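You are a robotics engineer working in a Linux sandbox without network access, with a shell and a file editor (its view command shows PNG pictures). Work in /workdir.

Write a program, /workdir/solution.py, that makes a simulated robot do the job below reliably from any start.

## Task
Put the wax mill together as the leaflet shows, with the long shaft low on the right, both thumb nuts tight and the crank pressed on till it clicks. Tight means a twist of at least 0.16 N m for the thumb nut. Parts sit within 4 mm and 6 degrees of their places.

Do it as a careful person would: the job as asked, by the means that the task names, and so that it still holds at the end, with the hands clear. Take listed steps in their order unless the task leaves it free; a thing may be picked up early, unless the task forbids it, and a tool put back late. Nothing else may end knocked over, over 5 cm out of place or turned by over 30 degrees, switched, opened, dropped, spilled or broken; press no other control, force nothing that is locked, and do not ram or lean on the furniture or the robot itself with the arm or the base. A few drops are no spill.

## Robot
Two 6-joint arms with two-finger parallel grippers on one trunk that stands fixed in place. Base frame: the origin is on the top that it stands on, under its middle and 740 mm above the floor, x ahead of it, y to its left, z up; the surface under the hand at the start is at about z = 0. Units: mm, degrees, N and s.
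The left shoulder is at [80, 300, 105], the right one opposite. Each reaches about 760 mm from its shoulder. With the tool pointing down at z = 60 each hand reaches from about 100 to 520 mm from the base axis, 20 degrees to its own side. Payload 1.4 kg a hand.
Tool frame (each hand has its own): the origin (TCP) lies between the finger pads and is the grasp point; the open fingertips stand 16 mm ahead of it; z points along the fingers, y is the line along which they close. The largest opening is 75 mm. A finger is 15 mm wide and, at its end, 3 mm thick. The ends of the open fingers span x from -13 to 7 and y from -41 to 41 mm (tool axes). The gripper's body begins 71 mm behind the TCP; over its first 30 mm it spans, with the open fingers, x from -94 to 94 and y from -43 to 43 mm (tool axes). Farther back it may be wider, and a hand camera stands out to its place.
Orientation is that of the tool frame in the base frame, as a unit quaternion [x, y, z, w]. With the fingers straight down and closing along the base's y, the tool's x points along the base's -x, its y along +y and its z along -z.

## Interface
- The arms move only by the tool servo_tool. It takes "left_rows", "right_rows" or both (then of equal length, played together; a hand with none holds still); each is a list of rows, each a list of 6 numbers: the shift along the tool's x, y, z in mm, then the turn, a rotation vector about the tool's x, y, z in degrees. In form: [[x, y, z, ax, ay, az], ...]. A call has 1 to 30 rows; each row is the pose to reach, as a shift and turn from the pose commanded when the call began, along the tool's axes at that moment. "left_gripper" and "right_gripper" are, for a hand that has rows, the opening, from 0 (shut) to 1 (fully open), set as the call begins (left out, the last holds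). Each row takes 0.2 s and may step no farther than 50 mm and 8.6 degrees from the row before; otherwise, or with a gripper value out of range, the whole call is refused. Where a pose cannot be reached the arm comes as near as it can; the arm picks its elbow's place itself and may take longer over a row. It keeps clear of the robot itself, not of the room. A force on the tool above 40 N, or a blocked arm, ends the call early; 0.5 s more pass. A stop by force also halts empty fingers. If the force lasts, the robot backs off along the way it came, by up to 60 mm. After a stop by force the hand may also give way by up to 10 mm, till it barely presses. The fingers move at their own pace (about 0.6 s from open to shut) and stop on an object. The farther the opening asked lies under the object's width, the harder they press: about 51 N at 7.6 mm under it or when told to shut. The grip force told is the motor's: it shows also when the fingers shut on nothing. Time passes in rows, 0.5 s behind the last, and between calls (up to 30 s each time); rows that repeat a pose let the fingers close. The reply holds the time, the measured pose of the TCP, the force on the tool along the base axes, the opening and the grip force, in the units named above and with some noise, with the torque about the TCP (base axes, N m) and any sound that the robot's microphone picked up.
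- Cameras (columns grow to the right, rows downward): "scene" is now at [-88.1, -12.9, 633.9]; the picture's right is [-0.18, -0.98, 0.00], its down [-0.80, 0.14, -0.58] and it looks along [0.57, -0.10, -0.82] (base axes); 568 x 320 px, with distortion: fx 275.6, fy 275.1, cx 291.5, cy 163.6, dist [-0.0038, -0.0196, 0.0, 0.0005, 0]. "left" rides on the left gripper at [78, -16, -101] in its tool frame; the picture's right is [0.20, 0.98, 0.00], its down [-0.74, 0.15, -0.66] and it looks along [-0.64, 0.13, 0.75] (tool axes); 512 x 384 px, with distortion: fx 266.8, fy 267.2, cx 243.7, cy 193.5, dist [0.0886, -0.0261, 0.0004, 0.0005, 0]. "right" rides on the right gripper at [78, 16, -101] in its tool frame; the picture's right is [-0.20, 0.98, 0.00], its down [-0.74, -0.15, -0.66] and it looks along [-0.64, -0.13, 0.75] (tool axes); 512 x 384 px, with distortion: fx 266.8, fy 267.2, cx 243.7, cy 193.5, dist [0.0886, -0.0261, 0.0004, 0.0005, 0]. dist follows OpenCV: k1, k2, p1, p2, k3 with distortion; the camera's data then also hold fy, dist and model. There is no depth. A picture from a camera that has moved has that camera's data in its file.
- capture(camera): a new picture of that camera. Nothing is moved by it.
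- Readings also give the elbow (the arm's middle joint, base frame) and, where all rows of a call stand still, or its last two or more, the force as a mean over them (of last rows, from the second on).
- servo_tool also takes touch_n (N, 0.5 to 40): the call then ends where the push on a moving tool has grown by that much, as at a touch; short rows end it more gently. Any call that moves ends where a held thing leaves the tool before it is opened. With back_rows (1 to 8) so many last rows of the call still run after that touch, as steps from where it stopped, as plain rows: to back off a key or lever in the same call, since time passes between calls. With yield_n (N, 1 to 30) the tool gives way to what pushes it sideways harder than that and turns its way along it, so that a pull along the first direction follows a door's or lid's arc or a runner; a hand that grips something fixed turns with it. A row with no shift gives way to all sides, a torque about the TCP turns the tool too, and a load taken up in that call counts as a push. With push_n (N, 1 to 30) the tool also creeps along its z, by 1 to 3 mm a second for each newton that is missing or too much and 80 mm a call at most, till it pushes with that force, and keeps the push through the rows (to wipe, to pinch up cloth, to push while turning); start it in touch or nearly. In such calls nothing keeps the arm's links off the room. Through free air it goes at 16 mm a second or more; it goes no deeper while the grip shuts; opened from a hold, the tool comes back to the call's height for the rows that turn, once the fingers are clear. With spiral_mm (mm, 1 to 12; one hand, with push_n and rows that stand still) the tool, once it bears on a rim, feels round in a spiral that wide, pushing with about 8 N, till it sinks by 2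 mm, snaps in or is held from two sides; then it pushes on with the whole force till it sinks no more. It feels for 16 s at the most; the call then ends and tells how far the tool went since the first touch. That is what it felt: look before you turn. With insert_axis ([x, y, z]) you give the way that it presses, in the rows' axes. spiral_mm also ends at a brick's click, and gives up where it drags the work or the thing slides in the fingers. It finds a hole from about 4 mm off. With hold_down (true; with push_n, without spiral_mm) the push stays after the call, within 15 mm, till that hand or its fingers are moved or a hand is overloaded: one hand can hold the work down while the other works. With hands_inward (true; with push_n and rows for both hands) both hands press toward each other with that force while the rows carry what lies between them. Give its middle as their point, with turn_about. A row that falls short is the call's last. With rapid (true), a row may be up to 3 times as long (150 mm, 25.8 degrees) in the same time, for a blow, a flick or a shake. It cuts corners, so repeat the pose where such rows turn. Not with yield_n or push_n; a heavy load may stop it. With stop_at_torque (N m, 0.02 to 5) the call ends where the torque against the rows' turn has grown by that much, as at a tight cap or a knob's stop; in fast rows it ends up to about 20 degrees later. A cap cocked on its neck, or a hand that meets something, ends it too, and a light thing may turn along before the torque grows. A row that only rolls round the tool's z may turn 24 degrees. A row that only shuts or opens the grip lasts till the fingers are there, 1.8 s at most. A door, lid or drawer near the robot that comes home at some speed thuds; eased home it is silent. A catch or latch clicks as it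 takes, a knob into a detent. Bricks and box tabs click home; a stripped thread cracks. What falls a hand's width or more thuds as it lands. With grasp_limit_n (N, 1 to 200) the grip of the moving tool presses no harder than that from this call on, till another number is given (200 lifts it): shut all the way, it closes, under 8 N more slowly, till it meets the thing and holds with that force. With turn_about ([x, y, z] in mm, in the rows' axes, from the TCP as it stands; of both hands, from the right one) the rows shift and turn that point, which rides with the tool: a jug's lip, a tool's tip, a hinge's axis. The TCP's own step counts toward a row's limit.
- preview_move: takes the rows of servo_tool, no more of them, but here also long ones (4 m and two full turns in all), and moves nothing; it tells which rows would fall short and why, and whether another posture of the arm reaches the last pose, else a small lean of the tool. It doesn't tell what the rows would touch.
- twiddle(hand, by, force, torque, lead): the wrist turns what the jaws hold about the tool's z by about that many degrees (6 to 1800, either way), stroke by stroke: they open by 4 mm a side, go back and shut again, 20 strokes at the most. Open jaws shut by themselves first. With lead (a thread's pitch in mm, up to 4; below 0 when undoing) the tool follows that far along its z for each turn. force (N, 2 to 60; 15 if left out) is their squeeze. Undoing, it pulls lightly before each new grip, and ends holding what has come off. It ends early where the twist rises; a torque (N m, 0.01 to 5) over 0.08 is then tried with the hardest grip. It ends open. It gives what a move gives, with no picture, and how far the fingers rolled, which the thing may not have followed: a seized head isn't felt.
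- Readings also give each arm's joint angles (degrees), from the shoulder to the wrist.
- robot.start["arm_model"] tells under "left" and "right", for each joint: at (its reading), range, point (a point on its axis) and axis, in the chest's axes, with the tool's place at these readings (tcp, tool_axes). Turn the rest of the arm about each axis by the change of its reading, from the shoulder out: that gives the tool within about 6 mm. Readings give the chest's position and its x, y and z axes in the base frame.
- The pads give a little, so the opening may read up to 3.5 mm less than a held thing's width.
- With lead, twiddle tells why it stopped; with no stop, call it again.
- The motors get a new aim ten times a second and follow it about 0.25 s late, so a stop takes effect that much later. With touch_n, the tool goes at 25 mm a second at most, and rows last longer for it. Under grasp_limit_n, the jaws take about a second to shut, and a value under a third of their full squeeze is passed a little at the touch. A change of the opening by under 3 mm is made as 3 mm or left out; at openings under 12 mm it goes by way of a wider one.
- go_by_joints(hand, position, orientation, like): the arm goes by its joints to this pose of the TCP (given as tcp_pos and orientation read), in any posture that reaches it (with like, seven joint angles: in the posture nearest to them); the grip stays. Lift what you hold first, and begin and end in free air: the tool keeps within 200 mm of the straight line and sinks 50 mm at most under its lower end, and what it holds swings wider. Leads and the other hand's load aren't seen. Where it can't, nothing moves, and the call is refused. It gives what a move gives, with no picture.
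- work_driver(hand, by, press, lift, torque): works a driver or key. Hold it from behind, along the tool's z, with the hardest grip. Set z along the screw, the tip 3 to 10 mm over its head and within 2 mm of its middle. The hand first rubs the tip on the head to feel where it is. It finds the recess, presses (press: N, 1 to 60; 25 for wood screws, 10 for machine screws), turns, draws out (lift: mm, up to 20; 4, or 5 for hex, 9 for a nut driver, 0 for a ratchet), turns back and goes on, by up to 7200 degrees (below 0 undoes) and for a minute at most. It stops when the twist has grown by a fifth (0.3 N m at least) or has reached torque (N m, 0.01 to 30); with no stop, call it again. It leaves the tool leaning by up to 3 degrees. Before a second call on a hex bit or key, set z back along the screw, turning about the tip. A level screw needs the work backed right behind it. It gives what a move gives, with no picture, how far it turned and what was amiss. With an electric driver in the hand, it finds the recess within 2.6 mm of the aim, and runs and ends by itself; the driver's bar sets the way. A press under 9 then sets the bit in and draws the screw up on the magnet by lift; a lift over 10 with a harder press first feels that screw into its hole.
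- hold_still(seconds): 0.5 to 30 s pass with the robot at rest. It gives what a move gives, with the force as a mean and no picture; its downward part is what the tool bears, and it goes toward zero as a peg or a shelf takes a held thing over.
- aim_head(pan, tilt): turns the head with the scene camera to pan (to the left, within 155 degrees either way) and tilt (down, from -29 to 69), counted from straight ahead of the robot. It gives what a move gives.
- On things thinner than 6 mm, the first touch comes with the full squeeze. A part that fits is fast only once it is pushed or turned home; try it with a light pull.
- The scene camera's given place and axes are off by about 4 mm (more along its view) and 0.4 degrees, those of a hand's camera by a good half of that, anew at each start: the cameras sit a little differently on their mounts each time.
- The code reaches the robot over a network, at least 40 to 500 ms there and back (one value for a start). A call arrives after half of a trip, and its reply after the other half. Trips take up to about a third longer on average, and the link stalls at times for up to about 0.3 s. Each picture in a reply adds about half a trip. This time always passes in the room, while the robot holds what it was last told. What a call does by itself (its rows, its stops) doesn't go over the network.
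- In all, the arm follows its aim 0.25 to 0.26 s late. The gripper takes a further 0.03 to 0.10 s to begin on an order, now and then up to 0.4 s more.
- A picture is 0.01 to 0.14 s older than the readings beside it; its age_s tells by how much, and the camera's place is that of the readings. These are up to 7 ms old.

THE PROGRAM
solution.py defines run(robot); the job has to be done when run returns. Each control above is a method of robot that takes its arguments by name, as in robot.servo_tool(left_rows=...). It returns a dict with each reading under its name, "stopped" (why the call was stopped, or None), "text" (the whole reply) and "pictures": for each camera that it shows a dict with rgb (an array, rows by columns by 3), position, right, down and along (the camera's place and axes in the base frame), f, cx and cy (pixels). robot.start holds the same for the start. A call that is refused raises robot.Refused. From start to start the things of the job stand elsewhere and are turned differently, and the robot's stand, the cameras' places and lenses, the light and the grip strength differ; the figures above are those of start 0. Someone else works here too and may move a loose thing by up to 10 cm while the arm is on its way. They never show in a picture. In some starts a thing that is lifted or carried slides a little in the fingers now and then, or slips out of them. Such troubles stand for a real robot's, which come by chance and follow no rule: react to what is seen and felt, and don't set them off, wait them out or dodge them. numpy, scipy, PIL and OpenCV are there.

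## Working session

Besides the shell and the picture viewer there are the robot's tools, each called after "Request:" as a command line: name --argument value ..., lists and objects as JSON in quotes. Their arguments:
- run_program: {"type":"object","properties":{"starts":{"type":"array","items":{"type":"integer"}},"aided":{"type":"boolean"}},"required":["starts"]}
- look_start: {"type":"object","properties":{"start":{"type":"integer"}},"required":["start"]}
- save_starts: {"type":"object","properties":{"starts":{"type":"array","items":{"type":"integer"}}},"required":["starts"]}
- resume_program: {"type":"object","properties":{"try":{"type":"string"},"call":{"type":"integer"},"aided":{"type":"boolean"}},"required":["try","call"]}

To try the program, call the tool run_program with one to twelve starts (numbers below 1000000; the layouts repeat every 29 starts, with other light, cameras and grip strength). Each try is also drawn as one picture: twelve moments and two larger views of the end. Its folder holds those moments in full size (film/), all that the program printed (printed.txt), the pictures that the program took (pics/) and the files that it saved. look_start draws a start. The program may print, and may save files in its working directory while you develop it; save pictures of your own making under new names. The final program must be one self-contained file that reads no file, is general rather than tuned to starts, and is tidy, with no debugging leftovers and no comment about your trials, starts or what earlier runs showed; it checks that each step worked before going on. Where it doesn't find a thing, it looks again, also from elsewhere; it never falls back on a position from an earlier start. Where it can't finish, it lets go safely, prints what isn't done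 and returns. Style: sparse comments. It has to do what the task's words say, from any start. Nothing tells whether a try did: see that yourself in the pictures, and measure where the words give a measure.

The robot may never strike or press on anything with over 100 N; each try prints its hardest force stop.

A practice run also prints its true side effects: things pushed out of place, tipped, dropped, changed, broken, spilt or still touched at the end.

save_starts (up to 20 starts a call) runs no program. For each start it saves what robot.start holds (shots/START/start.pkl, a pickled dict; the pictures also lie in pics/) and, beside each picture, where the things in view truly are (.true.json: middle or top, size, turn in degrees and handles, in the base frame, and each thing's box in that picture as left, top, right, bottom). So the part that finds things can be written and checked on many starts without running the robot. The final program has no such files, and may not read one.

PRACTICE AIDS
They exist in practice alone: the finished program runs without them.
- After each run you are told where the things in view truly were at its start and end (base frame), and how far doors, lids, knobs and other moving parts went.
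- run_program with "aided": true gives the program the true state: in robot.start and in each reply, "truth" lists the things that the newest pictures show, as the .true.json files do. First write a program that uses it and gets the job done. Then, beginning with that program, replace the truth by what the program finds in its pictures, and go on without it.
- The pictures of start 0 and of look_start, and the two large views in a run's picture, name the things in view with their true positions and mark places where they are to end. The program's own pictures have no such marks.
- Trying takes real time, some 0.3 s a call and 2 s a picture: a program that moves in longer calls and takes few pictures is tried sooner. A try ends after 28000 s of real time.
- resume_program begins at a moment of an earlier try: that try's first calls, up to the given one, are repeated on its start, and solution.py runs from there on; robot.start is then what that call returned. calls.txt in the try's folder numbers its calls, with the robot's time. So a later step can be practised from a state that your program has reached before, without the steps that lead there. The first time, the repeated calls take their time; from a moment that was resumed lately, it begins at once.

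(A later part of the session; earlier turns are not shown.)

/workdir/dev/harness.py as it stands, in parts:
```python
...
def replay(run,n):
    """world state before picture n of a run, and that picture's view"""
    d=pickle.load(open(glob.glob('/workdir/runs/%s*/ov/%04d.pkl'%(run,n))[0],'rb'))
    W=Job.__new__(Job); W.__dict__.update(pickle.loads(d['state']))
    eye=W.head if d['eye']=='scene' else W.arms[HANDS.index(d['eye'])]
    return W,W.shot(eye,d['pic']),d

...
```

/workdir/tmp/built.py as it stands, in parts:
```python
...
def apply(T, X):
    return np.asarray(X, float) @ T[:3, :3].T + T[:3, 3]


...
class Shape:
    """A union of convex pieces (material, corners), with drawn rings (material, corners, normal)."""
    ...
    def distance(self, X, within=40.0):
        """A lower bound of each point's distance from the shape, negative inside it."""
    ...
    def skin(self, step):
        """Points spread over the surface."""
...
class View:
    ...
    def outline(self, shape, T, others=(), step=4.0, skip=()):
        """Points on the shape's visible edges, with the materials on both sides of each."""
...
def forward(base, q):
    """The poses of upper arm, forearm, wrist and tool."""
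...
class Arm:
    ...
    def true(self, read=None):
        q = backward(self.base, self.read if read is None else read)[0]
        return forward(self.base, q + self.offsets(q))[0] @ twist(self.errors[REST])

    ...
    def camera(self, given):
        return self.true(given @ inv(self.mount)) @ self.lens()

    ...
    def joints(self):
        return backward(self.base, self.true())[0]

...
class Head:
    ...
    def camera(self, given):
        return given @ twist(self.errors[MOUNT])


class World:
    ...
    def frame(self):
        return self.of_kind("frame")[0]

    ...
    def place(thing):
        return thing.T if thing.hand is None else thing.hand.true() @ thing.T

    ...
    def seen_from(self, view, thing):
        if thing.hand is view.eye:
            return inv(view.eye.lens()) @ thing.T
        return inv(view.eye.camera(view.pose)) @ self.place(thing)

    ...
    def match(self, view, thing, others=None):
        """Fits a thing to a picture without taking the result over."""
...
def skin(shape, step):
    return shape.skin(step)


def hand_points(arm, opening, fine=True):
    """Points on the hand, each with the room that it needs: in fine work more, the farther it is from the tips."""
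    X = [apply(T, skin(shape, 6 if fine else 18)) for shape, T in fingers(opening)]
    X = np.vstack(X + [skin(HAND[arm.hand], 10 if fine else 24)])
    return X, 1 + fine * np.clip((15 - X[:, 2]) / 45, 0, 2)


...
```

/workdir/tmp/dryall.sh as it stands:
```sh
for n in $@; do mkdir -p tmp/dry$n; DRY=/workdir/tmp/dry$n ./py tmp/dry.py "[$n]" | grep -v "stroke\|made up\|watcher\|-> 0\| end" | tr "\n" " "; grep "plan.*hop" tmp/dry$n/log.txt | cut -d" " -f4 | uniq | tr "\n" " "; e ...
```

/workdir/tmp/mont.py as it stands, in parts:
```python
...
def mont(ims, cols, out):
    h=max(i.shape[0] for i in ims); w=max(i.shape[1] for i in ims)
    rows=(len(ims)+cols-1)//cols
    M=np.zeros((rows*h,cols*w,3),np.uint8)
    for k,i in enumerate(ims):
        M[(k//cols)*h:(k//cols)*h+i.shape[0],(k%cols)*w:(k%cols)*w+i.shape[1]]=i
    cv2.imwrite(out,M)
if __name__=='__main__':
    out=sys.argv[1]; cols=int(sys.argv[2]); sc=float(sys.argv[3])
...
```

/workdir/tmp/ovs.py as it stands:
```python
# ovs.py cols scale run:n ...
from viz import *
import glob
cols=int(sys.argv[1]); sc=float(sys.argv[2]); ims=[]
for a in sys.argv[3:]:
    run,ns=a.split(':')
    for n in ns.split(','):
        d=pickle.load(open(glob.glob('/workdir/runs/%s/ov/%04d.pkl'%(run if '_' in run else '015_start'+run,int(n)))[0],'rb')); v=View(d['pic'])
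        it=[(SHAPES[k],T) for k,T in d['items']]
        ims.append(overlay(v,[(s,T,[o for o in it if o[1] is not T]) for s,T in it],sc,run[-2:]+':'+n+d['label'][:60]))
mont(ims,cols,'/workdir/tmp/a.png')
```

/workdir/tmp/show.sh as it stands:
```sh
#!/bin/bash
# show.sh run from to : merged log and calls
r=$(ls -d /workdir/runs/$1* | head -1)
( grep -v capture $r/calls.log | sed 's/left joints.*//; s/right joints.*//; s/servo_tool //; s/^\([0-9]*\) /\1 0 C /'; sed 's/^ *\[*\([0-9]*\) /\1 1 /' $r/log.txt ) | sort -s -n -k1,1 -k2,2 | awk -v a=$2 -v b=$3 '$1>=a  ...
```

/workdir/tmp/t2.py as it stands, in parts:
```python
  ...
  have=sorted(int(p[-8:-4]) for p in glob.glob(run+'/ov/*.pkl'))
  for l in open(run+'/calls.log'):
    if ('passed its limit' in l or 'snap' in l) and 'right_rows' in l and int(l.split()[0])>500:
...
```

```bash
cd /workdir && ./py tmp/ovs.py 3 1.1 019_start1:40,41,49,50,64,65 && cat > tmp/near.py <<'EOF'
from harness import *
import sys
def nearest(W,arm,k=3):
    X,room=hand_points(arm,arm.opening); tool=arm.true(); q=arm.joints(); links=forward(arm.base,q)[1]
    P=np.r_[X,apply(inv(tool)@links[1],skin(LINKS[1],20)),apply(inv(tool)@links[2],skin(LINKS[2],15))]; Y=apply(tool,P); out=[]
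    for t in W.things:
        if t.hand is arm: continue
        d=t.shape.distance(apply(inv(W.place(t)),Y)); left=np.ones(len(d),bool)
        for _ in range(k):
            i=np.argmin(np.where(left,d,99))
            if left[i] and d[i]<15: out.append('%s %.1f tool%s mill%s'%(t.kind,d[i],P[i].round(),apply(inv(W.frame.T),Y[i]).round()))
            left&=norm(P-P[i],axis=1)>30
    return out
if __name__=='__main__':
  for a in sys.argv[1:]:
    run,ns=a.split(':')
    for n in ns.split(','):
        W,v,d=replay(run,int(n))
        arm=([a for a in W.arms if a.load] or [v.eye])[0]
        print(n,arm.hand,arm.force,arm.torque,*nearest(W,arm),sep='\n     ')
EOF
./py tmp/near.py 019_start1:41,50,53,65,83
```

```text
41
     right
     [ 0.9 -0.4  0. ]
     [ 0. -0.  0.]
50
     left
     [ 0.3 -1.3  2. ]
     [ 0.3 -0.1  0.1]
     frame 5.9 tool[-96. -11. -56.] mill[ 10. -56. 161.]
     frame 6.4 tool[-96.  20. -56.] mill[ 41. -56. 163.]
     frame 6.7 tool[   6.   -5. -130.] mill[ 14.  68. 188.]Traceback (most recent call last):
  File "/workdir/tmp/near.py", line 20, in <module>
    print(n,arm.hand,arm.force,arm.torque,*nearest(W,arm),sep='\n     ')
                     ^^^^^^^^^
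AttributeError: 'Head' object has no attribute 'force'
```

View /workdir/tmp/a.png

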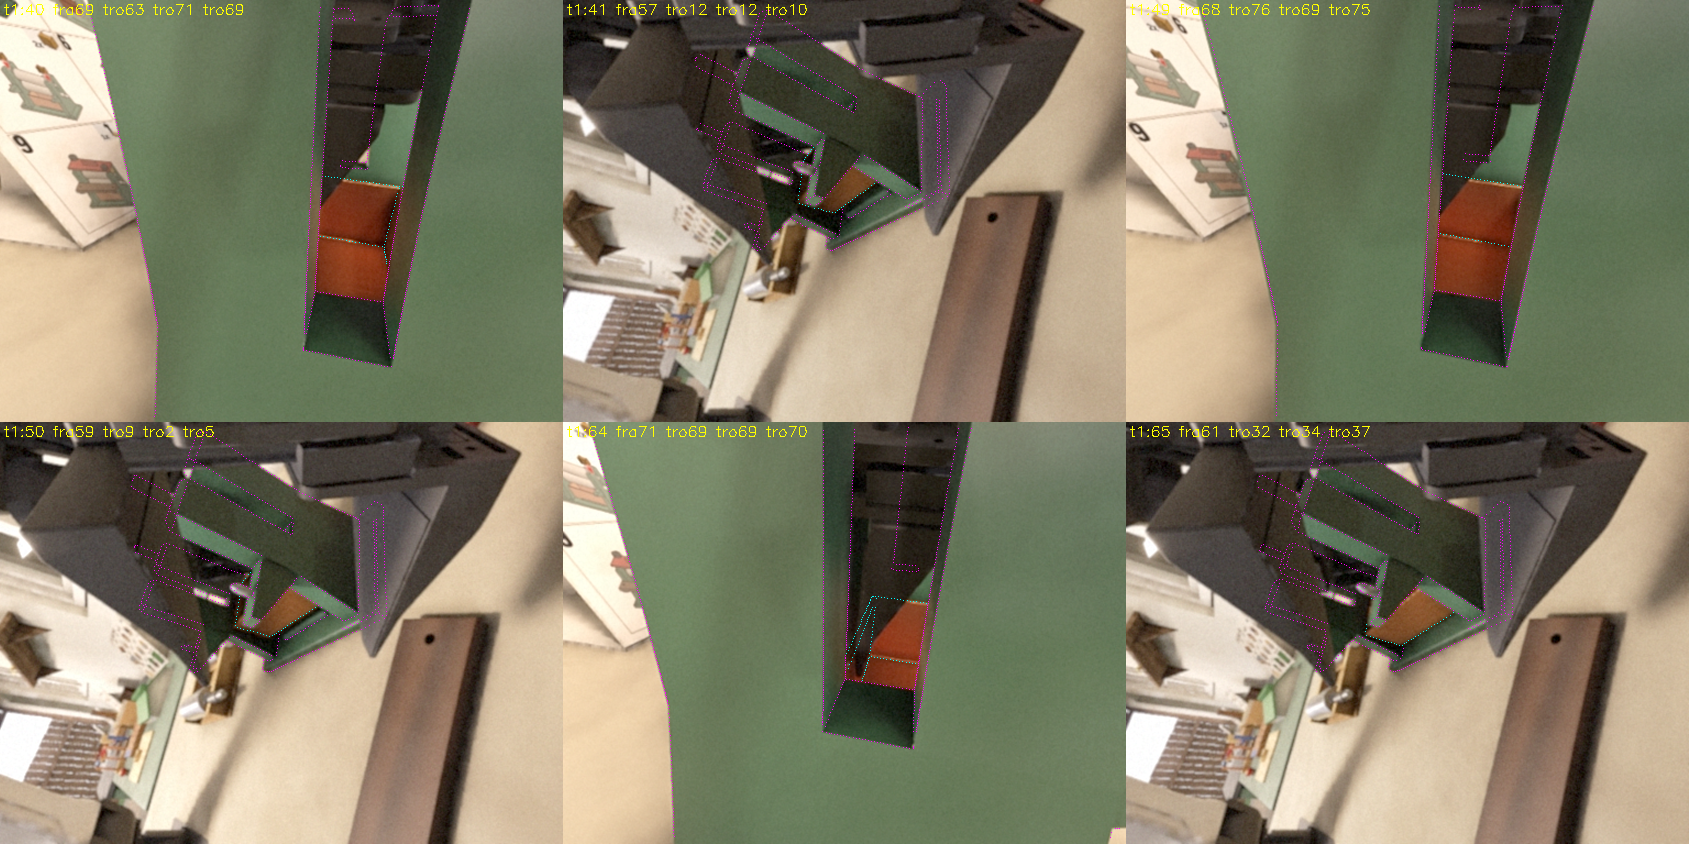

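```bash
cd /workdir && cat dev/viz.py && cat > tmp/hv.py <<'EOF'
from harness import *
from viz import *
import sys
ims=[]
for a in sys.argv[3:]:
    run,ns=a.split(':')
    for n in ns.split(','):
        W,v,d=replay(run,int(n)); C=inv(v.eye.camera(v.pose)); sc=float(sys.argv[2])
        im=cv2.resize(np.uint8(255*(v.rgb/255)**0.6),None,fx=sc,fy=sc,interpolation=cv2.INTER_CUBIC)
        bodies=[(s,C@T,(255,255,0)) for a in W.arms if a is not v.eye for s,T in a.bodies()[:3]]+[(t.shape,W.seen_from(v,t),(255,0,255)) for t in W.things if t.kind!='leaflet']
        for s,T,c in bodies:
            e=v.outline(s,T,[],3)
            if e:
                for p in e['uv']: cv2.circle(im,tuple(int(x) for x in (p+.5)*sc-.5),1,c,-1)
        cv2.putText(im,run[-2:]+':'+n,(5,15),0,.5,(255,255,0)); ims.append(im)
mont(ims,int(sys.argv[1]),'/workdir/tmp/a.png')
EOF
./py tmp/hv.py 2 1.9 019_start1:35,65
```

```text
import sys; sys.path[:0]=['/workdir/src','/workdir/dev','/workdir/tmp']
from f_world import *
from mont import mont
import pickle,json,time
np.set_printoptions(linewidth=200,suppress=True,precision=2)
def overlay(v,items,sc=2,label='',gamma=.7):
    im=(255*(v.rgb[:,:,::-1]/255)**gamma).astype(np.uint8); im=cv2.resize(im,None,fx=sc,fy=sc,interpolation=cv2.INTER_CUBIC)
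    for (shape,T,oth),col in zip(items,[(255,0,255),(255,255,0),(0,255,255),(255,0,0)]*9):
        e=v.outline(shape,T,oth,3)
        if e is None: continue
        for u in e['uv']:
            x,y=np.round((u+.5)*sc-.5).astype(int); im[y,x]=col
            if sc>1.5: im[y:y+2,x:x+1]=col
    if v.size[0]==512: im=im[::-1,::-1].copy()
    cv2.putText(im,label,(3,14),0,0.5,(0,255,255),1)
    return im
def truth_pose(t):
    n=t['name']; x,y,_=t['centre']; yaw=t['yaw']
    k={'copper trough':'trough','long shaft roller':'long','short shaft roller':'short','bearing block':'block','bridge plate':'bridge','feed board':'board','thumb nut':'nut','mill crank':'crank','leaflet':'leaflet'}[n]
    if k=='crank': return k,flat(x,y,13,yaw)@pose((-29,37,0))
    if k=='leaflet': return k,flat(x,y,0,yaw+90)
    if k in('long','short'): return k,flat(x,y,t['centre'][2],wrap(yaw-90,180))@pose((0,14.25*(k=='long'),0))
    return k,flat(x,y,0,yaw-90)

NAMED=dict(SHAPES,f0=FINGERS[0],f1=FINGERS[1],palm=PALM,hl=HAND['left'],hr=HAND['right'],l0=LINKS[0],l1=LINKS[1],l2=LINKS[2],foot=ARM_FOOT,pole=HEAD_POLE,zone=FOOT_ZONE)
```

View /workdir/tmp/a.png

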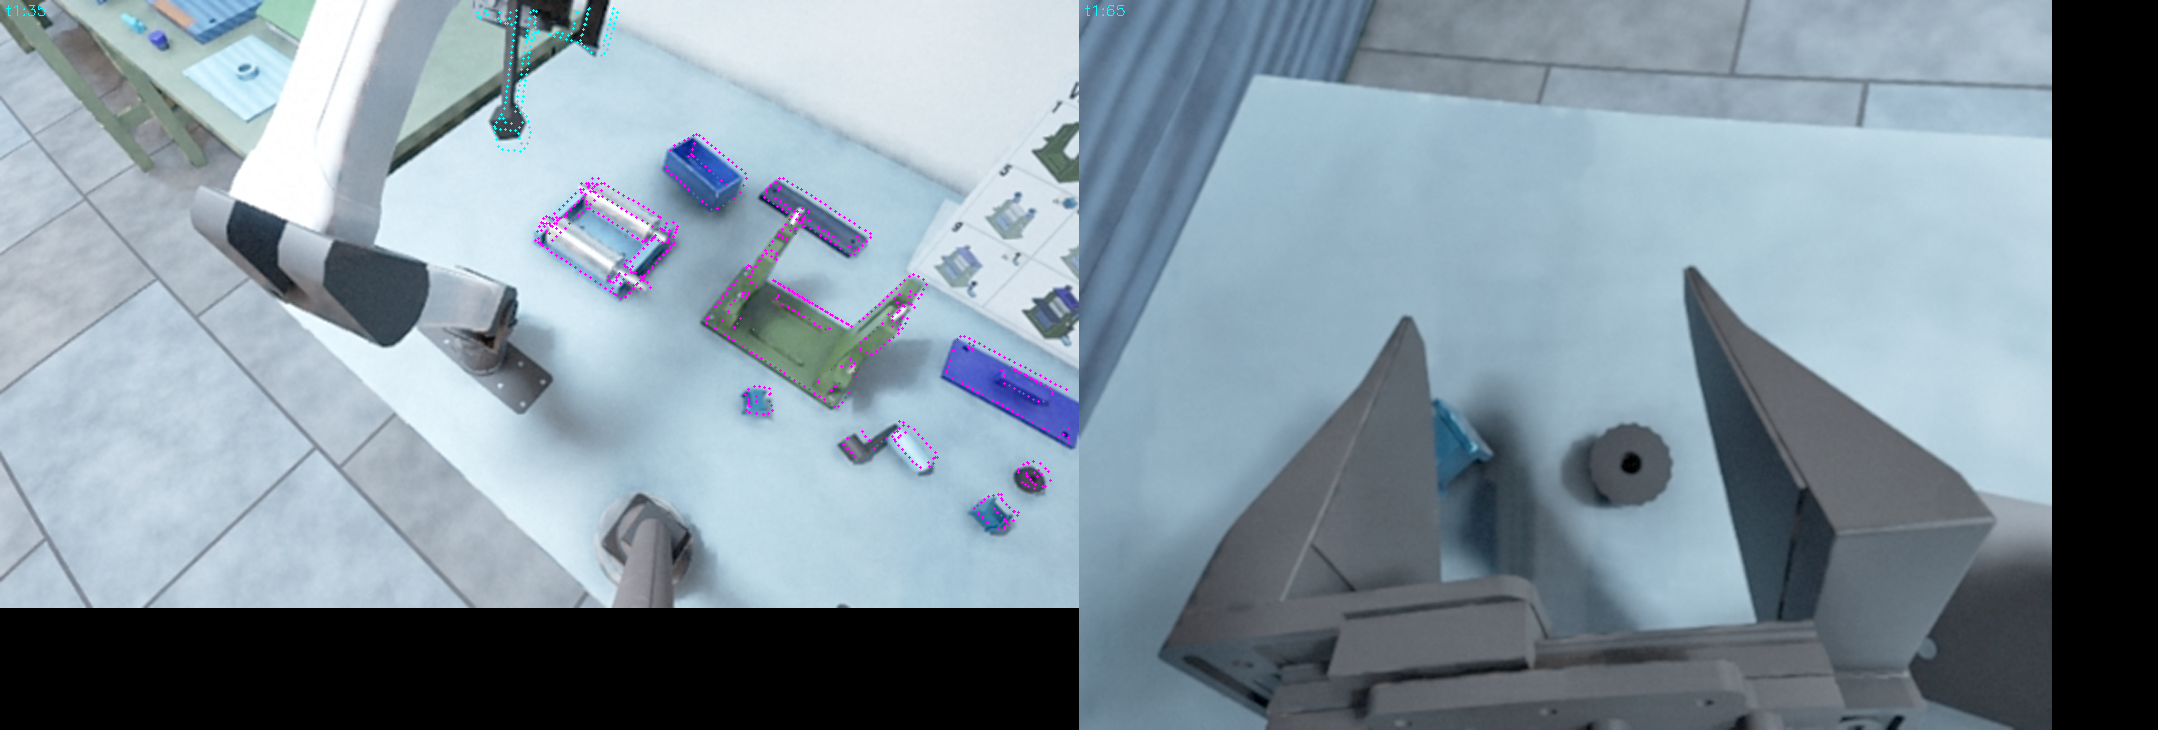

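```bash
cd /workdir && sed -i "s|glob.glob('/workdir/runs/%s\*/ov/%04d.pkl'%(run,n))\[0\]|'/workdir/runs/%s/ov/%04d.pkl'%(run,n)|" dev/harness.py && sed -i 's|(v.rgb/255)\*\*0.6|(v.rgb[:,:,::-1]/255)**0.6|; s|        cv2.putText|        im=im[::-1,::-1].copy() if v.size[0]==512 else im\n        cv2.putText|' tmp/hv.py && ./py tmp/near.py 019_start1:41,50,53,65,83 && ./py tmp/hv.py 2 1.9 019_start1:35,65
```

```text
41
     left
     [-1.9  1.2 -1.4]
     [ 0.  -0.1  0. ]
     frame 5.2 tool[  7.  25. -96.] mill[ 44.  57. 158.]
     frame 5.8 tool[  7. -12. -96.] mill[  7.  56. 156.]
     frame 8.0 tool[   6.   -5. -130.] mill[ 12.  71. 188.]
50
     left
     [ 0.3 -1.3  2. ]
     [ 0.3 -0.1  0.1]
     frame 5.9 tool[-96. -11. -56.] mill[ 10. -56. 161.]
     frame 6.4 tool[-96.  20. -56.] mill[ 41. -56. 163.]
     frame 6.7 tool[   6.   -5. -130.] mill[ 14.  68. 188.]
53
     left
     [-0.3 -0.1  5.9]
     [ 0.4 -0.2  0.1]
     frame 5.5 tool[-96. -26. -57.] mill[ -8. -56. 157.]
     frame 5.9 tool[-96.   5. -56.] mill[ 23. -56. 157.]
     frame 7.3 tool[  7.  25. -96.] mill[ 41.  55. 155.]
65
     left
     [-11.2   6.9  14.2]
     [-0.3 -0.9  0.9]
     frame 4.9 tool[-96. -20. -56.] mill[ -4. -57. 152.]
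     frame 5.3 tool[-96.  11. -56.] mill[ 27. -57. 153.]
     frame 6.1 tool[  24.  -18. -125.] mill[ -4.  80. 166.]
83
     left
     [-8.4 -1.3  9.4]
     [ 0.8 -0.8  0.7]
     frame 4.9 tool[-96.   5. -56.] mill[ 22. -57. 162.]
     frame 5.3 tool[-96. -26. -57.] mill[ -9. -57. 160.]
     frame 8.4 tool[  30.  -15. -119.] mill[  3.  84. 167.]
```

View /workdir/tmp/a.png

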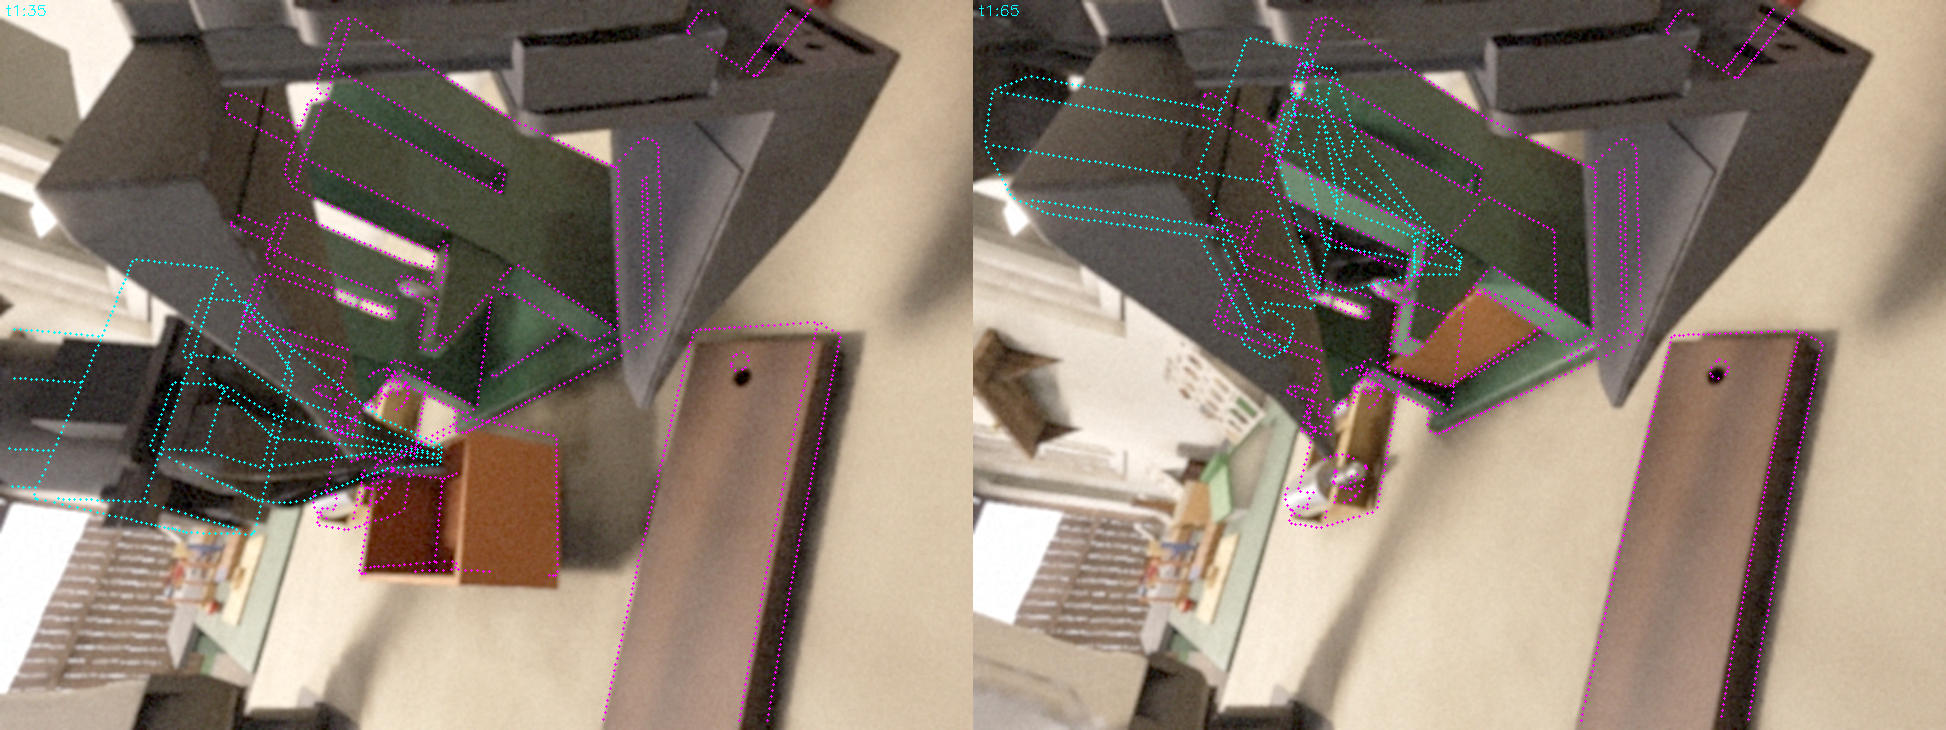

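```bash
cd /workdir && cat > tmp/t.py <<'EOF'
from near import *
import re
for r in sorted(glob.glob('runs/01[89]_*')):
    run=r[5:]; log=open(r+'/log.txt').read().split('\n')
    calls={int(l.split()[0]):l for l in open(r+'/calls.log')}
    on=False; rows=[]
    for l in log:
        if 'CHECKPOINT at_trough' in l: on=True
        if on and ('TROUBLE' in l or 'check trough' in l): rows.append(l[:100]); on=False
        m=re.match(r'\[(\d+) \d+s\] held trough at (\[.*?\])',l)
        if m and on:
            n=int(m[1]); W,v,d=replay(run,n); arm=[a for a in W.arms if a.load][0]
            T=inv(W.frame.T)@arm.true()
            X=skin(Shape(HAND[arm.hand].pieces[2:]),3); dd=W.frame.shape.distance(apply(T,X)); i=dd.argmin()
            rows.append('%d %s %s F%s M%s tcp%s z%s stalk %.1f %s'%(n,arm.hand[0],m[2],arm.force.round(),arm.torque,T[:3,3].round(),T[:3,2].round(2).tolist(),dd[i],apply(T,X[i]).round()))
    print(run); [print('   ',x) for x in (rows if len(rows)<5 else rows[:1]+rows[-3:])]
EOF
./py tmp/t.py
```

```text
018_start0
018_start6
    63 l [ 0.5 -0.2 21.9] F[1. 1. 0.] M[0.1 0.  0. ] tcp[-33.   6.  68.] z[0.13, -0.46, -0.88] stalk 13.2 [-53.  76. 164.]
    65 l [ 0.2  0.1 16.7] F[-0.  0. -0.] M[0.1 0.1 0.1] tcp[-33.   6.  64.] z[0.13, -0.46, -0.88] stalk 12.7 [-53.  69. 164.]
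    [69 134s] check trough True [-0.5 -0.5 -0.4  0.2  0.2 -0.3] TRUE [-1.  0. 35.] yaw -90.0 tilt 0 err 
019_start0
    37 l [ 0.3  0.1 24.3] F[ 0.  1. -1.] M[0. 0. 0.] tcp[-33.   7.  64.] z[0.13, -0.42, -0.9] stalk 13.2 [-53.  71. 164.]
    39 l [ 0.6 -0.6 20.7] F[-0.  1. -1.] M[ 0.   0.1 -0. ] tcp[-33.   7.  61.] z[0.13, -0.42, -0.9] stalk 12.5 [-53.  66. 164.]
    41 l [-0.2 -0.  16.2] F[ 1. -0.  1.] M[ 0.1  0.1 -0. ] tcp[-33.   8.  56.] z[0.13, -0.42, -0.9] stalk 12.7 [-53.  58. 163.]
    [45 111s] check trough True [-0.9 -0.7 -0.1  0.4  0.  -0.1] TRUE [-1. -1. 35.] yaw 90.0 tilt 0 err [
019_start1
    53 l [-5.2  6.1 23.7] F[-0. -0.  6.] M[ 0.4 -0.2  0.1] tcp[21. 10. 68.] z[0.05, -0.39, -0.92] stalk 3.8 [  9.  78. 168.]
    80 l [-1.5  4.7 26.1] F[-14.   4.   3.] M[ 0.3 -0.9  0.6] tcp[23.  8. 70.] z[0.06, -0.39, -0.92] stalk 3.9 [ 10.  79. 169.]
    83 l [-0.8  3.7 27.2] F[-8. -1.  9.] M[ 0.8 -0.8  0.7] tcp[24.  8. 71.] z[0.06, -0.41, -0.91] stalk 4.8 [ 10.  78. 170.]
    [84 150s] TROUBLE the trough could not be lined up ['set_in', 'insert', 'align']
019_start12
    46 l [-0.8  0.  22.9] F[ 0. -0. -1.] M[ 0. -0.  0.] tcp[24. 15. 69.] z[0.06, -0.34, -0.94] stalk 6.5 [ 10.  80. 172.]
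    55 l [-1.2  3.3 16.6] F[-2. -2.  9.] M[ 0.7 -0.3  0.2] tcp[23. 18. 63.] z[0.05, -0.32, -0.95] stalk 2.7 [ 10.  78. 168.]
    58 l [-0.7  3.1 16.3] F[-6. -1. 14.] M[ 1.  -0.4  0.2] tcp[23. 18. 62.] z[0.05, -0.32, -0.95] stalk 2.6 [ 11.  77. 168.]
    [63 139s] check trough True [ 0.4  3.2 -0.2 -0.3  0.3  0.5] TRUE [ 1.  3. 35.] yaw -90.0 tilt 0 err 
019_start17
    87 r [ 0.6 -0.9 39.6] F[-1.  0. -1.] M[-0. -0. -0.] tcp[ 25. -15.  85.] z[0.06, 0.36, -0.93] stalk 19.1 [  3. -87. 184.]
    93 r [-1.  -5.4 16.4] F[-0.  0. 10.] M[-0.4 -0.2 -0.2] tcp[ 23. -18.  62.] z[0.06, 0.34, -0.94] stalk 1.6 [ 10. -78. 166.]
    96 r [-0.9 -5.4 15.8] F[-2. -0. 12.] M[-0.4 -0.3 -0.2] tcp[ 23. -19.  62.] z[0.06, 0.34, -0.94] stalk 2.2 [ 10. -78. 167.]
    [101 258s] check trough True [-1.5 -4.6 -0.3  0.5  0.2  0.2] TRUE [-1. -3. 35.] yaw -90.0 tilt 0 err
019_start19
    84 l [ 0.2  0.5 38.1] F[ 1. -1.  0.] M[ 0. -0.  0.] tcp[25.  8. 83.] z[0.06, -0.42, -0.91] stalk 7.6 [ 13.  70. 187.]
    207 l [  0.2 -10.8  20.1] F[ 2. -1.  5.] M[ 0.7 -0.1 -0.1] tcp[21.  9. 64.] z[0.13, -0.58, -0.8] stalk -1.4 [-10.  79. 160.]
    210 l [ 0.5  0.5 13.8] F[-21.  11.  11.] M[-2.6 -5.   1.6] tcp[24. 12. 57.] z[0.09, -0.41, -0.91] stalk 0.9 [  7.  71. 161.]
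    [215 377s] check trough True [-0.1  1.1 -0.8  0.7  0.2  0.4] TRUE [-1.  2. 35.] yaw 90.0 tilt 0 err 
019_start2
    43 l [-0.9  0.5 20.3] F[ 0. -0. -0.] M[0.  0.1 0. ] tcp[-32.   6.  62.] z[0.07, -0.42, -0.9] stalk 5.4 [-45.  75. 161.]
    46 l [-0.  -0.5 15.6] F[-1.  0.  0.] M[ 0.   0.1 -0. ] tcp[-30.   7.  57.] z[0.07, -0.42, -0.9] stalk 3.1 [-43.  65. 161.]
    49 l [ 0.3 -1.2 14.3] F[ 1. -2.  7.] M[0.4 0.1 0. ] tcp[-30.   7.  56.] z[0.07, -0.43, -0.9] stalk 2.1 [-42.  62. 161.]
    [54 123s] check trough True [-0.8 -1.6 -0.6  0.5  0.5  0.5] TRUE [-1. -1. 35.] yaw -90.0 tilt 0 err 
019_start3
    104 r [ 0.6 -0.  22.3] F[ 1. -0.  0.] M[-0.   0.1  0. ] tcp[-33.  -6.  61.] z[0.12, 0.42, -0.9] stalk 12.6 [-53. -66. 164.]
    106 r [ 0.9  0.7 16.2] F[-0. -0. -0.] M[-0.   0.1 -0. ] tcp[-32.  -6.  55.] z[0.13, 0.42, -0.9] stalk 11.5 [-51. -52. 164.]
    [110 472s] check trough True [-1.1  1.9 -0.3 -0.1  0.3 -0.7] TRUE [-1.  2. 35.] yaw 90.0 tilt 0 err 
019_start4
    51 l [-0.4 -0.2 42.3] F[-0. -0. -0.] M[0.  0.1 0. ] tcp[-33.   8.  81.] z[0.13, -0.43, -0.89] stalk 17.7 [-55.  94. 170.]
    54 l [-0.9 -0.8 37.1] F[-1. -0. -2.] M[0. 0. 0.] tcp[-33.   8.  77.] z[0.13, -0.43, -0.89] stalk 14.8 [-54.  93. 166.]
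    57 l [-0.3 -0.8 16.2] F[-1. -0.  3.] M[0.2 0.  0. ] tcp[-34.   7.  56.] z[0.13, -0.43, -0.89] stalk 12.5 [-52.  54. 164.]
    [62 125s] check trough True [-0.6 -1.3 -0.5  0.6  0.2 -0. ] TRUE [-1. -1. 35.] yaw -90.0 tilt 0 err 
019_start5
    65 r [ 0.9  0.1 22.1] F[ 0.  0. -0.] M[-0.   0.1  0. ] tcp[-33.  -4.  61.] z[0.12, 0.43, -0.9] stalk 12.2 [-52. -63. 164.]
    67 r [ 0.6  0.5 16.4] F[-0. -0. -1.] M[ 0.  0. -0.] tcp[-33.  -5.  56.] z[0.12, 0.43, -0.9] stalk 10.9 [-51. -55. 163.]
    [71 196s] check trough True [-1.5  2.9  0.1 -0.2  0.2 -0.5] TRUE [-1.  3. 35.] yaw -90.0 tilt 0 err 
019_start7
    77 r [ 0.4 -1.3 19.2] F[ 2.  3. -0.] M[-0.  0. -0.] tcp[-33.  -8.  61.] z[0.13, 0.43, -0.89] stalk 12.5 [-52. -68. 163.]
    80 r [ 3.8  3.  16.9] F[-0.  2.  3.] M[0.1 0.1 0. ] tcp[-31.  -4.  58.] z[0.14, 0.45, -0.88] stalk 11.3 [-51. -57. 164.]
    [85 211s] check trough True [-0.3  3.1 -1.1  0.5  1.2 -0.2] TRUE [ 0.  2. 35.] yaw -90.0 tilt 0 err 
019_start8
    87 r [ 0.9  0.4 39.1] F[-0. -3. -1.] M[-0.   0.1 -0. ] tcp[-33.  -7.  78.] z[0.13, 0.42, -0.9] stalk 16.0 [-55. -96. 166.]
    90 r [ 1.6 -0.  33. ] F[ 0. -1. -0.] M[-0.   0.1  0. ] tcp[-33.  -7.  73.] z[0.14, 0.42, -0.9] stalk 14.3 [-54. -88. 164.]
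    93 r [ 1.3 -0.4 15.9] F[2. 2. 5.] M[-0.1  0.1  0. ] tcp[-33.  -7.  55.] z[0.14, 0.42, -0.9] stalk 12.8 [-53. -51. 164.]
    [98 223s] check trough False [-0.  -0.4  0.   0.   0.   0. ] TRUE [ 0.  0. 35.] yaw -90.0 tilt 0 err
019_start9
    37 l [ 1.  -1.6 21.9] F[ 1. -2.  3.] M[-0.1  0.   0. ] tcp[-30.   5.  64.] z[0.06, -0.43, -0.9] stalk 3.0 [-43.  76. 161.]
    112 r [ 0.   0.  23.6] F[-1. -1. -1.] M[-0.   0.1 -0. ] tcp[-36.  -6.  61.] z[0.18, 0.43, -0.89] stalk 22.1 [-62. -57. 167.]
    115 r [ 0.  -0.6 17.7] F[ 1.  0. -0.] M[-0.   0.1  0. ] tcp[-36.  -6.  56.] z[0.18, 0.43, -0.89] stalk 22.1 [-62. -46. 167.]
    [120 226s] check trough True [-1.   0.8 -0.2 -0.4  0.  -0.4] TRUE [-1.  1. 35.] yaw -90.0 tilt 0 err
```

```bash
cd /workdir && sed -i 's|r=$(ls -d /workdir/runs/$1\* .*|r=/workdir/runs/$1|' tmp/show.sh; bash tmp/show.sh 019_start5 22 72 ' frame \| bridge sh\| add ' | cut -c1-160; 
```

```text
22  l trough sh0.75 len1494 d[ 1.5 -0.5 0.3 -0.2 -0.2 0.2] sd[0.2 0.2 0.2 0.1 0.2 0.1]
23  C 74.7 left_rows=1 | [511.4, 240.8, 45.7] F[-0.1, 0.5, 1.2] M[-0.01, 0.02, 0.0] o27.4 g0
24  C 76.0 left_rows=1 grasp_limit_n=200 left_gripper=0.0 | [510.9, 240.5, 45.3] F[1.5, -0.6, 0.3] M[0.0, 0.1, -0.01] o2.6 g51
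25  C 77.3 left_rows=2 | [510.0, 240.9, 72.5] F[2.3, -0.2, -1.4] M[0.0, -0.06, 0.02] o2.6 g51
26  track trough True l:72/72/72 moved [-0.1 -0.1 0. -0.1 0.1 -0.1]
26  77s] held trough at [158. 219.7 27.4] miss [ 0.2 0.5 -69.8] TRUE [159. 220. 50.] yaw 20.0 tilt 0 err [-0.5 -0.7 0.2]
26  77s] plan trough left w 3 pad [-27.4 4.3 36.6] z [0.0, -0.42, -0.91] final c1.6
26  77s] route trough low len 593 high 0 max 75 minx 205 t 0.8
27  C 86.6 left_rows=30 | [177.3, 60.3, 70.0] F[-0.9, -0.8, -0.5] M[0.03, 0.06, -0.01] o2.6 g51
28  C 91.7 right_rows=15 right_gripper=1.0 | [216.7, -84.2, 106.1] F[-0.2, 0.0, 2.2] M[-0.08, 0.07, -0.02] o75.0 g0
28  92s] watch True right [-182.5 -240.2 159.5] [0.45, 0.78, -0.43]
30  track trough True l:71/72/72 r:72/71/72 moved [-0.2 0.6 -1.7 0.5 0.2 0.1]
30  92s] held trough at [-135. 3.9 23.3] miss [ 1.5 -8.2 -0.2] TRUE [-138. 4. 46.] yaw -90.0 tilt 9 err [-0.2 -0.2 0.3]
31  C 96.5 left_rows=1 | [178.2, 57.6, 74.2] F[1.3, -1.9, -0.1] M[0.01, 0.02, -0.04] o2.6 g51
33  track trough True l:70/70/70 r:68/68/68 moved [-0. 0.1 -0.3 0. -0. -0. ]
33  96s] held trough at [-134.1 0. 27.3] miss [-0.1 -8.3 -0.2] TRUE [-137. 0. 50.] yaw -90.0 tilt 9 err [-0.3 0.6 0.3]
34  C 103.5 left_rows=12 | [312.7, 57.6, 75.9] F[-1.9, 1.1, -1.5] M[0.02, -0.02, 0.04] o2.6 g51
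36  track trough False l: r:12/20/22 moved [0. 0. 0. 0. 0. 0.]
36  104s] TROUBLE the trough is no longer held as it was ['bring', 'align', 'inspect', 'inspect']
37  C 109.8 left_rows=9 | [178.3, 58.1, 71.5] F[2.1, -2.9, -0.8] M[0.01, 0.07, 0.02] o2.6 g51
37  110s] plan trough left w 3 pad [-27.3 4. 38.5] z [0.0, -0.43, -0.9] hop [165. 35.]
38  C 124.3 right_rows=15 | [282.5, -357.8, 321.7] F[1.1, 2.4, 3.1] M[0.01, 0.04, 0.0] o75.0 g0
38  124s] route trough low len 65 high 0 max 41 minx 165 t 0.1
39  C 125.5 left_rows=1 | [137.7, 41.6, 80.6] F[0.1, 2.1, -2.9] M[-0.04, 0.03, -0.01] o2.6 g51
40  track trough True l:67/71/71 moved [-0.2 0.5 -1.5 0.5 0.2 -0. ]
40  126s] held trough at [-179.5 -14.3 27.9] miss [ 1.2 -0.7 0.3] TRUE [-180. -15. 49.] yaw -90.0 tilt 2 err [0.3 0.8 2.3]
41  C 129.4 left_rows=6 touch_n=20 | [139.7, 37.1, 54.1] F[-0.7, 1.6, 5.2] M[-0.13, 0.1, -0.07] o2.6 g51
42  C 130.7 left_rows=2 | [140.5, 36.8, 54.6] F[-1.6, 3.2, 0.3] M[0.05, 0.07, -0.03] o2.6 g51
43  C 132.0 left_rows=1 left_gripper=0.36 | [140.8, 37.1, 54.6] F[-0.1, -0.1, 0.8] M[0.0, 0.06, -0.01] o26.5 g0
44  C 133.8 left_rows=4 | [140.2, 58.5, 99.9] F[-0.8, 0.5, -2.9] M[-0.06, -0.02, 0.04] o26.5 g0
44  134s] plan trough right w 3 pad [-27.5 -4. 37. ] z [0.0, 0.42, -0.91] final c1.6
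45  C 143.2 left_rows=16 | [277.4, 355.7, 323.6] F[-0.3, -1.7, -1.9] M[0.02, -0.04, -0.02] o26.5 g0
46  C 147.7 right_rows=17 right_gripper=0.36 | [140.1, 6.4, 94.6] F[0.5, 0.2, 1.2] M[-0.07, 0.02, 0.01] o27.5 g0
47  r trough sh0.68 len1275 d[ 0.2 -0.5 0.5 -0.1 0.1 0. ] sd[0.2 0.3 0.3 0.1 0.2 0.2]
48  C 154.1 right_rows=4 | [135.2, 29.5, 52.9] F[1.2, 0.1, 1.3] M[-0.02, 0.03, 0.01] o27.5 g0
49  r trough sh0.69 len1584 d[-0.2 0.1 0.4 -0.1 0.1 -0.1] sd[0.2 0.2 0.2 0.1 0.2 0.1]
50  C 162.1 right_rows=1 | [136.9, 31.8, 50.9] F[-0.4, -4.1, -0.4] M[0.0, 0.03, 0.03] o27.5 g0
51  C 163.4 right_rows=1 grasp_limit_n=200 right_gripper=0.0 | [137.0, 31.7, 51.0] F[-1.8, -0.4, 0.4] M[0.02, 0.02, 0.02] o2.6 g51
52  C 164.7 right_rows=2 | [136.7, 29.7, 77.8] F[0.1, 0.3, -2.1] M[0.02, 0.01, 0.03] o2.6 g51
53  track trough True r:70/70/70 moved [ 0.1 -1.9 0.5 0. -0.3 -0.4]
53  165s] held trough at [-176.6 -24. 26.6] miss [-0.8 -0.4 0.4] TRUE [-177. -22. 50.] yaw -89.0 tilt 1 err [ 0.2 -0.8 0.1]
53  165s] plan trough right w 3 pad [-27.4 -1.3 36.4] z [-0.01, 0.42, -0.91] final c1.6
53  165s] route trough low len 72 high 0 max 43 minx 169 t 0.1
54  C 168.7 right_rows=6 | [172.0, 52.8, 78.0] F[0.3, 0.0, 0.6] M[-0.03, 0.08, 0.0] o2.6 g51
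54  169s] watch False left [-185.9 259.8 323.8] [0.93, 0.38, 0.02]
54  169s] no watcher for trough
55  track trough True r:70/70/70 moved [-0.1 -0. -0. 0.1 0. 0. ]
55  169s] held trough at [-137.9 0.2 30.4] miss [ 0.4 -7.6 -0.2] TRUE [-141. 1. 54.] yaw -90.0 tilt 7 err [ 0.2 -0.2 -0.5]
56  C 173.0 right_rows=1 | [174.1, 53.0, 75.5] F[0.0, 0.5, -0.3] M[-0.03, 0.09, 0.01] o2.6 g51
57  track trough True r:68/68/68 moved [-0. -0. 0. 0. 0. 0.]
57  173s] held trough at [-135.8 0.5 28.2] miss [ 0.3 -7.9 0.4] TRUE [-139. 2. 51.] yaw -89.0 tilt 8 err [ 0.2 -0.8 0.4]
58  C 178.1 right_rows=12 | [312.3, 53.2, 79.4] F[-2.4, -2.9, -2.3] M[0.05, -0.01, -0.02] o2.6 g51
59  track trough None r: moved [ 0. -0. 0. 0. 0. 0.]
59  178s] held trough at [ 0.4 1.5 32.7] miss [ 0.3 -8.1 -0.4] TRUE [-3. 3. 56.] yaw -90.0 tilt 8 err [ 0.4 -1.6 -0.6]
60  C 180.7 right_rows=1 | [311.2, 51.1, 74.6] F[-1.3, -2.1, -0.9] M[0.0, 0.03, 0.0] o2.6 g51
61  track trough None r: moved [ 0. -0. 0. 0. 0. 0.]
61  181s] held trough at [-1. -1. 28.1] miss [-0.3 -7.9 -0. ] TRUE [-4. 1. 51.] yaw -90.0 tilt 8 err [ 0. -1.9 -0.1]
62  C 183.0 right_rows=1 | [312.2, 51.8, 73.9] F[-4.2, -2.8, -1.6] M[0.02, 0.05, -0.01] o2.6 g51
63  track trough None r: moved [0. 0. 0. 0. 0. 0.]
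63  183s] held trough at [-0. -0.3 27.3] miss [-0.4 -7.9 0.1] TRUE [-3. 2. 52.] yaw -90.0 tilt 8 err [-0. -2.1 -1.9]
63  183s] CHECKPOINT at_trough1
64  C 186.2 right_rows=4 | [312.2, 52.4, 68.3] F[0.0, 0.4, -0.4] M[-0.03, 0.05, 0.02] o2.6 g51
65  track trough None r: moved [ 0. 0. -0. 0. 0. 0.]
65  186s] held trough at [ 0.9 0.1 22.1] miss [ 0.2 -8.4 -0.1] TRUE [-3. 2. 45.] yaw -90.0 tilt 8 err [ 0.7 -2. -0.1]
66  C 189.1 right_rows=3 | [311.9, 52.4, 62.7] F[-0.2, -0.4, -0.8] M[0.0, 0.0, -0.01] o2.6 g51
67  track trough None r: moved [-0. 0. 0. 0. 0. 0.]
67  189s] held trough at [ 0.6 0.5 16.4] miss [ 0.1 -8. 0.2] TRUE [-3. 2. 40.] yaw -90.0 tilt 8 err [ 0.5 -1.5 -0.9]
68  C 191.7 right_rows=1 | [311.9, 52.3, 62.5] F[-0.3, 0.3, 0.3] M[0.0, 0.03, -0.01] o2.6 g51
69  C 193.1 right_rows=1 right_gripper=0.36 | [313.4, 53.3, 63.3] F[-1.2, -1.9, -0.1] M[-0.03, 0.02, 0.0] o26.5 g0
70  C 196.1 right_rows=10 | [184.8, 52.6, 87.4] F[1.1, 0.4, 0.0] M[-0.02, 0.04, 0.07] o26.5 g0
71  track trough True r:40/32/28 moved [-1.5 2.3 0.1 -0.2 0.2 -0.5]
71  196s] check trough True [-1.5 2.9 0.1 -0.2 0.2 -0.5] TRUE [-1. 3. 35.] yaw -90.0 tilt 0 err [-0.3 -0. 0.1]
71  196s] miss trough [-1.5 2.9 0.1 -0.2 0.2 -0.5]
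71  196s] CHECKPOINT 1
71  196s] STEP ('long', 1)
71  196s] plan long left w 44 pad [ 0. 12. -4.] z [0.0, -0.26, -0.97] final c0.0
72  C 207.9 right_rows=17 | [282.3, -356.3, 327.0] F[0.1, 1.5, -1.1] M[-0.03, -0.05, -0.07] o26.5 g0
```

```bash
cd /workdir && bash tmp/show.sh 019_start7 30 47 ' frame \| bridge sh\| add ' | cut -c1-160; ./py tmp/hv.py 3 1.2 019_start5:30,35,36 019_start7:38,43,44
```

```text
30  C 91.2 left_rows=1 | [184.4, 69.5, 64.4] F[-2.3, 1.4, -2.6] M[0.0, -0.01, 0.06] o2.5 g56
32  track trough True l:66/67/67 r:72/72/72 moved [-0.1 0.1 0. 0. 0.1 -0. ]
32  91s] held trough at [-135. -1. 27.3] miss [-0.1 -7.9 0. ] TRUE [-138. -1. 51.] yaw -90.0 tilt 8 err [-0.1 1.8 -0.8]
33  C 97.7 left_rows=12 | [315.9, 68.3, 65.9] F[-2.8, 1.8, -2.2] M[0.03, 0.03, 0.01] o2.5 g54
35  track trough True l: r:21/22/22 moved [0. 0. 0. 0. 0. 0.]
35  98s] held trough at [-0.5 0.4 29.7] miss [ 0.4 -7.9 0.2] TRUE [-3. 0. 52.] yaw -90.0 tilt 8 err [-0.6 0.2 0.5]
36  C 101.9 left_rows=1 | [316.1, 67.7, 64.4] F[-2.9, 0.2, -1.9] M[0.04, -0.01, 0.03] o2.5 g54
38  track trough True l: r:19/19/18 moved [-0. 0. 0. 0. 0. 0.]
38  102s] held trough at [-0.7 -0.9 28. ] miss [-0.3 -7.5 -0.2] TRUE [-3. 0. 51.] yaw -90.0 tilt 8 err [-0.6 -0.7 -0.2]
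39  C 105.8 left_rows=1 | [316.8, 67.9, 64.0] F[2.7, -1.0, -0.5] M[0.01, 0.1, -0.08] o2.5 g55
41  track trough True l: r:21/22/21 moved [ 0. -0. -0. 0. 0. 0.]
41  106s] held trough at [ 1.3 0.9 27.7] miss [ 0.1 -8.2 0. ] TRUE [-2. 1. 50.] yaw -90.0 tilt 8 err [ 0.1 -0.1 0.5]
42  C 109.9 left_rows=1 | [316.4, 67.3, 64.7] F[-3.6, 2.4, -2.8] M[0.02, -0.04, 0.04] o2.5 g55
44  track trough False l: r:16/17/17 moved [-0. -0. 0. 0. 0. 0.]
44  110s] TROUBLE the trough is no longer held as it was ['bring', 'align', 'inspect', 'inspect']
45  C 115.7 left_rows=10 | [183.7, 69.2, 61.4] F[1.1, -1.6, -1.1] M[0.01, 0.08, -0.02] o2.5 g56
45  116s] plan trough left w 3 pad [-27.2 4.7 36.5] z [0.0, -0.42, -0.91] hop [165. 35.]
46  C 130.0 right_rows=15 | [275.7, -351.3, 320.0] F[-0.7, -0.9, 2.3] M[0.0, 0.04, 0.04] o75.0 g0
46  130s] route trough low len 70 high 0 max 41 minx 165 t 0.2
47  C 132.2 left_rows=6 | [136.2, 53.4, 72.2] F[-0.2, 0.4, -1.1] M[0.0, 0.07, -0.01] o2.5 g55
```

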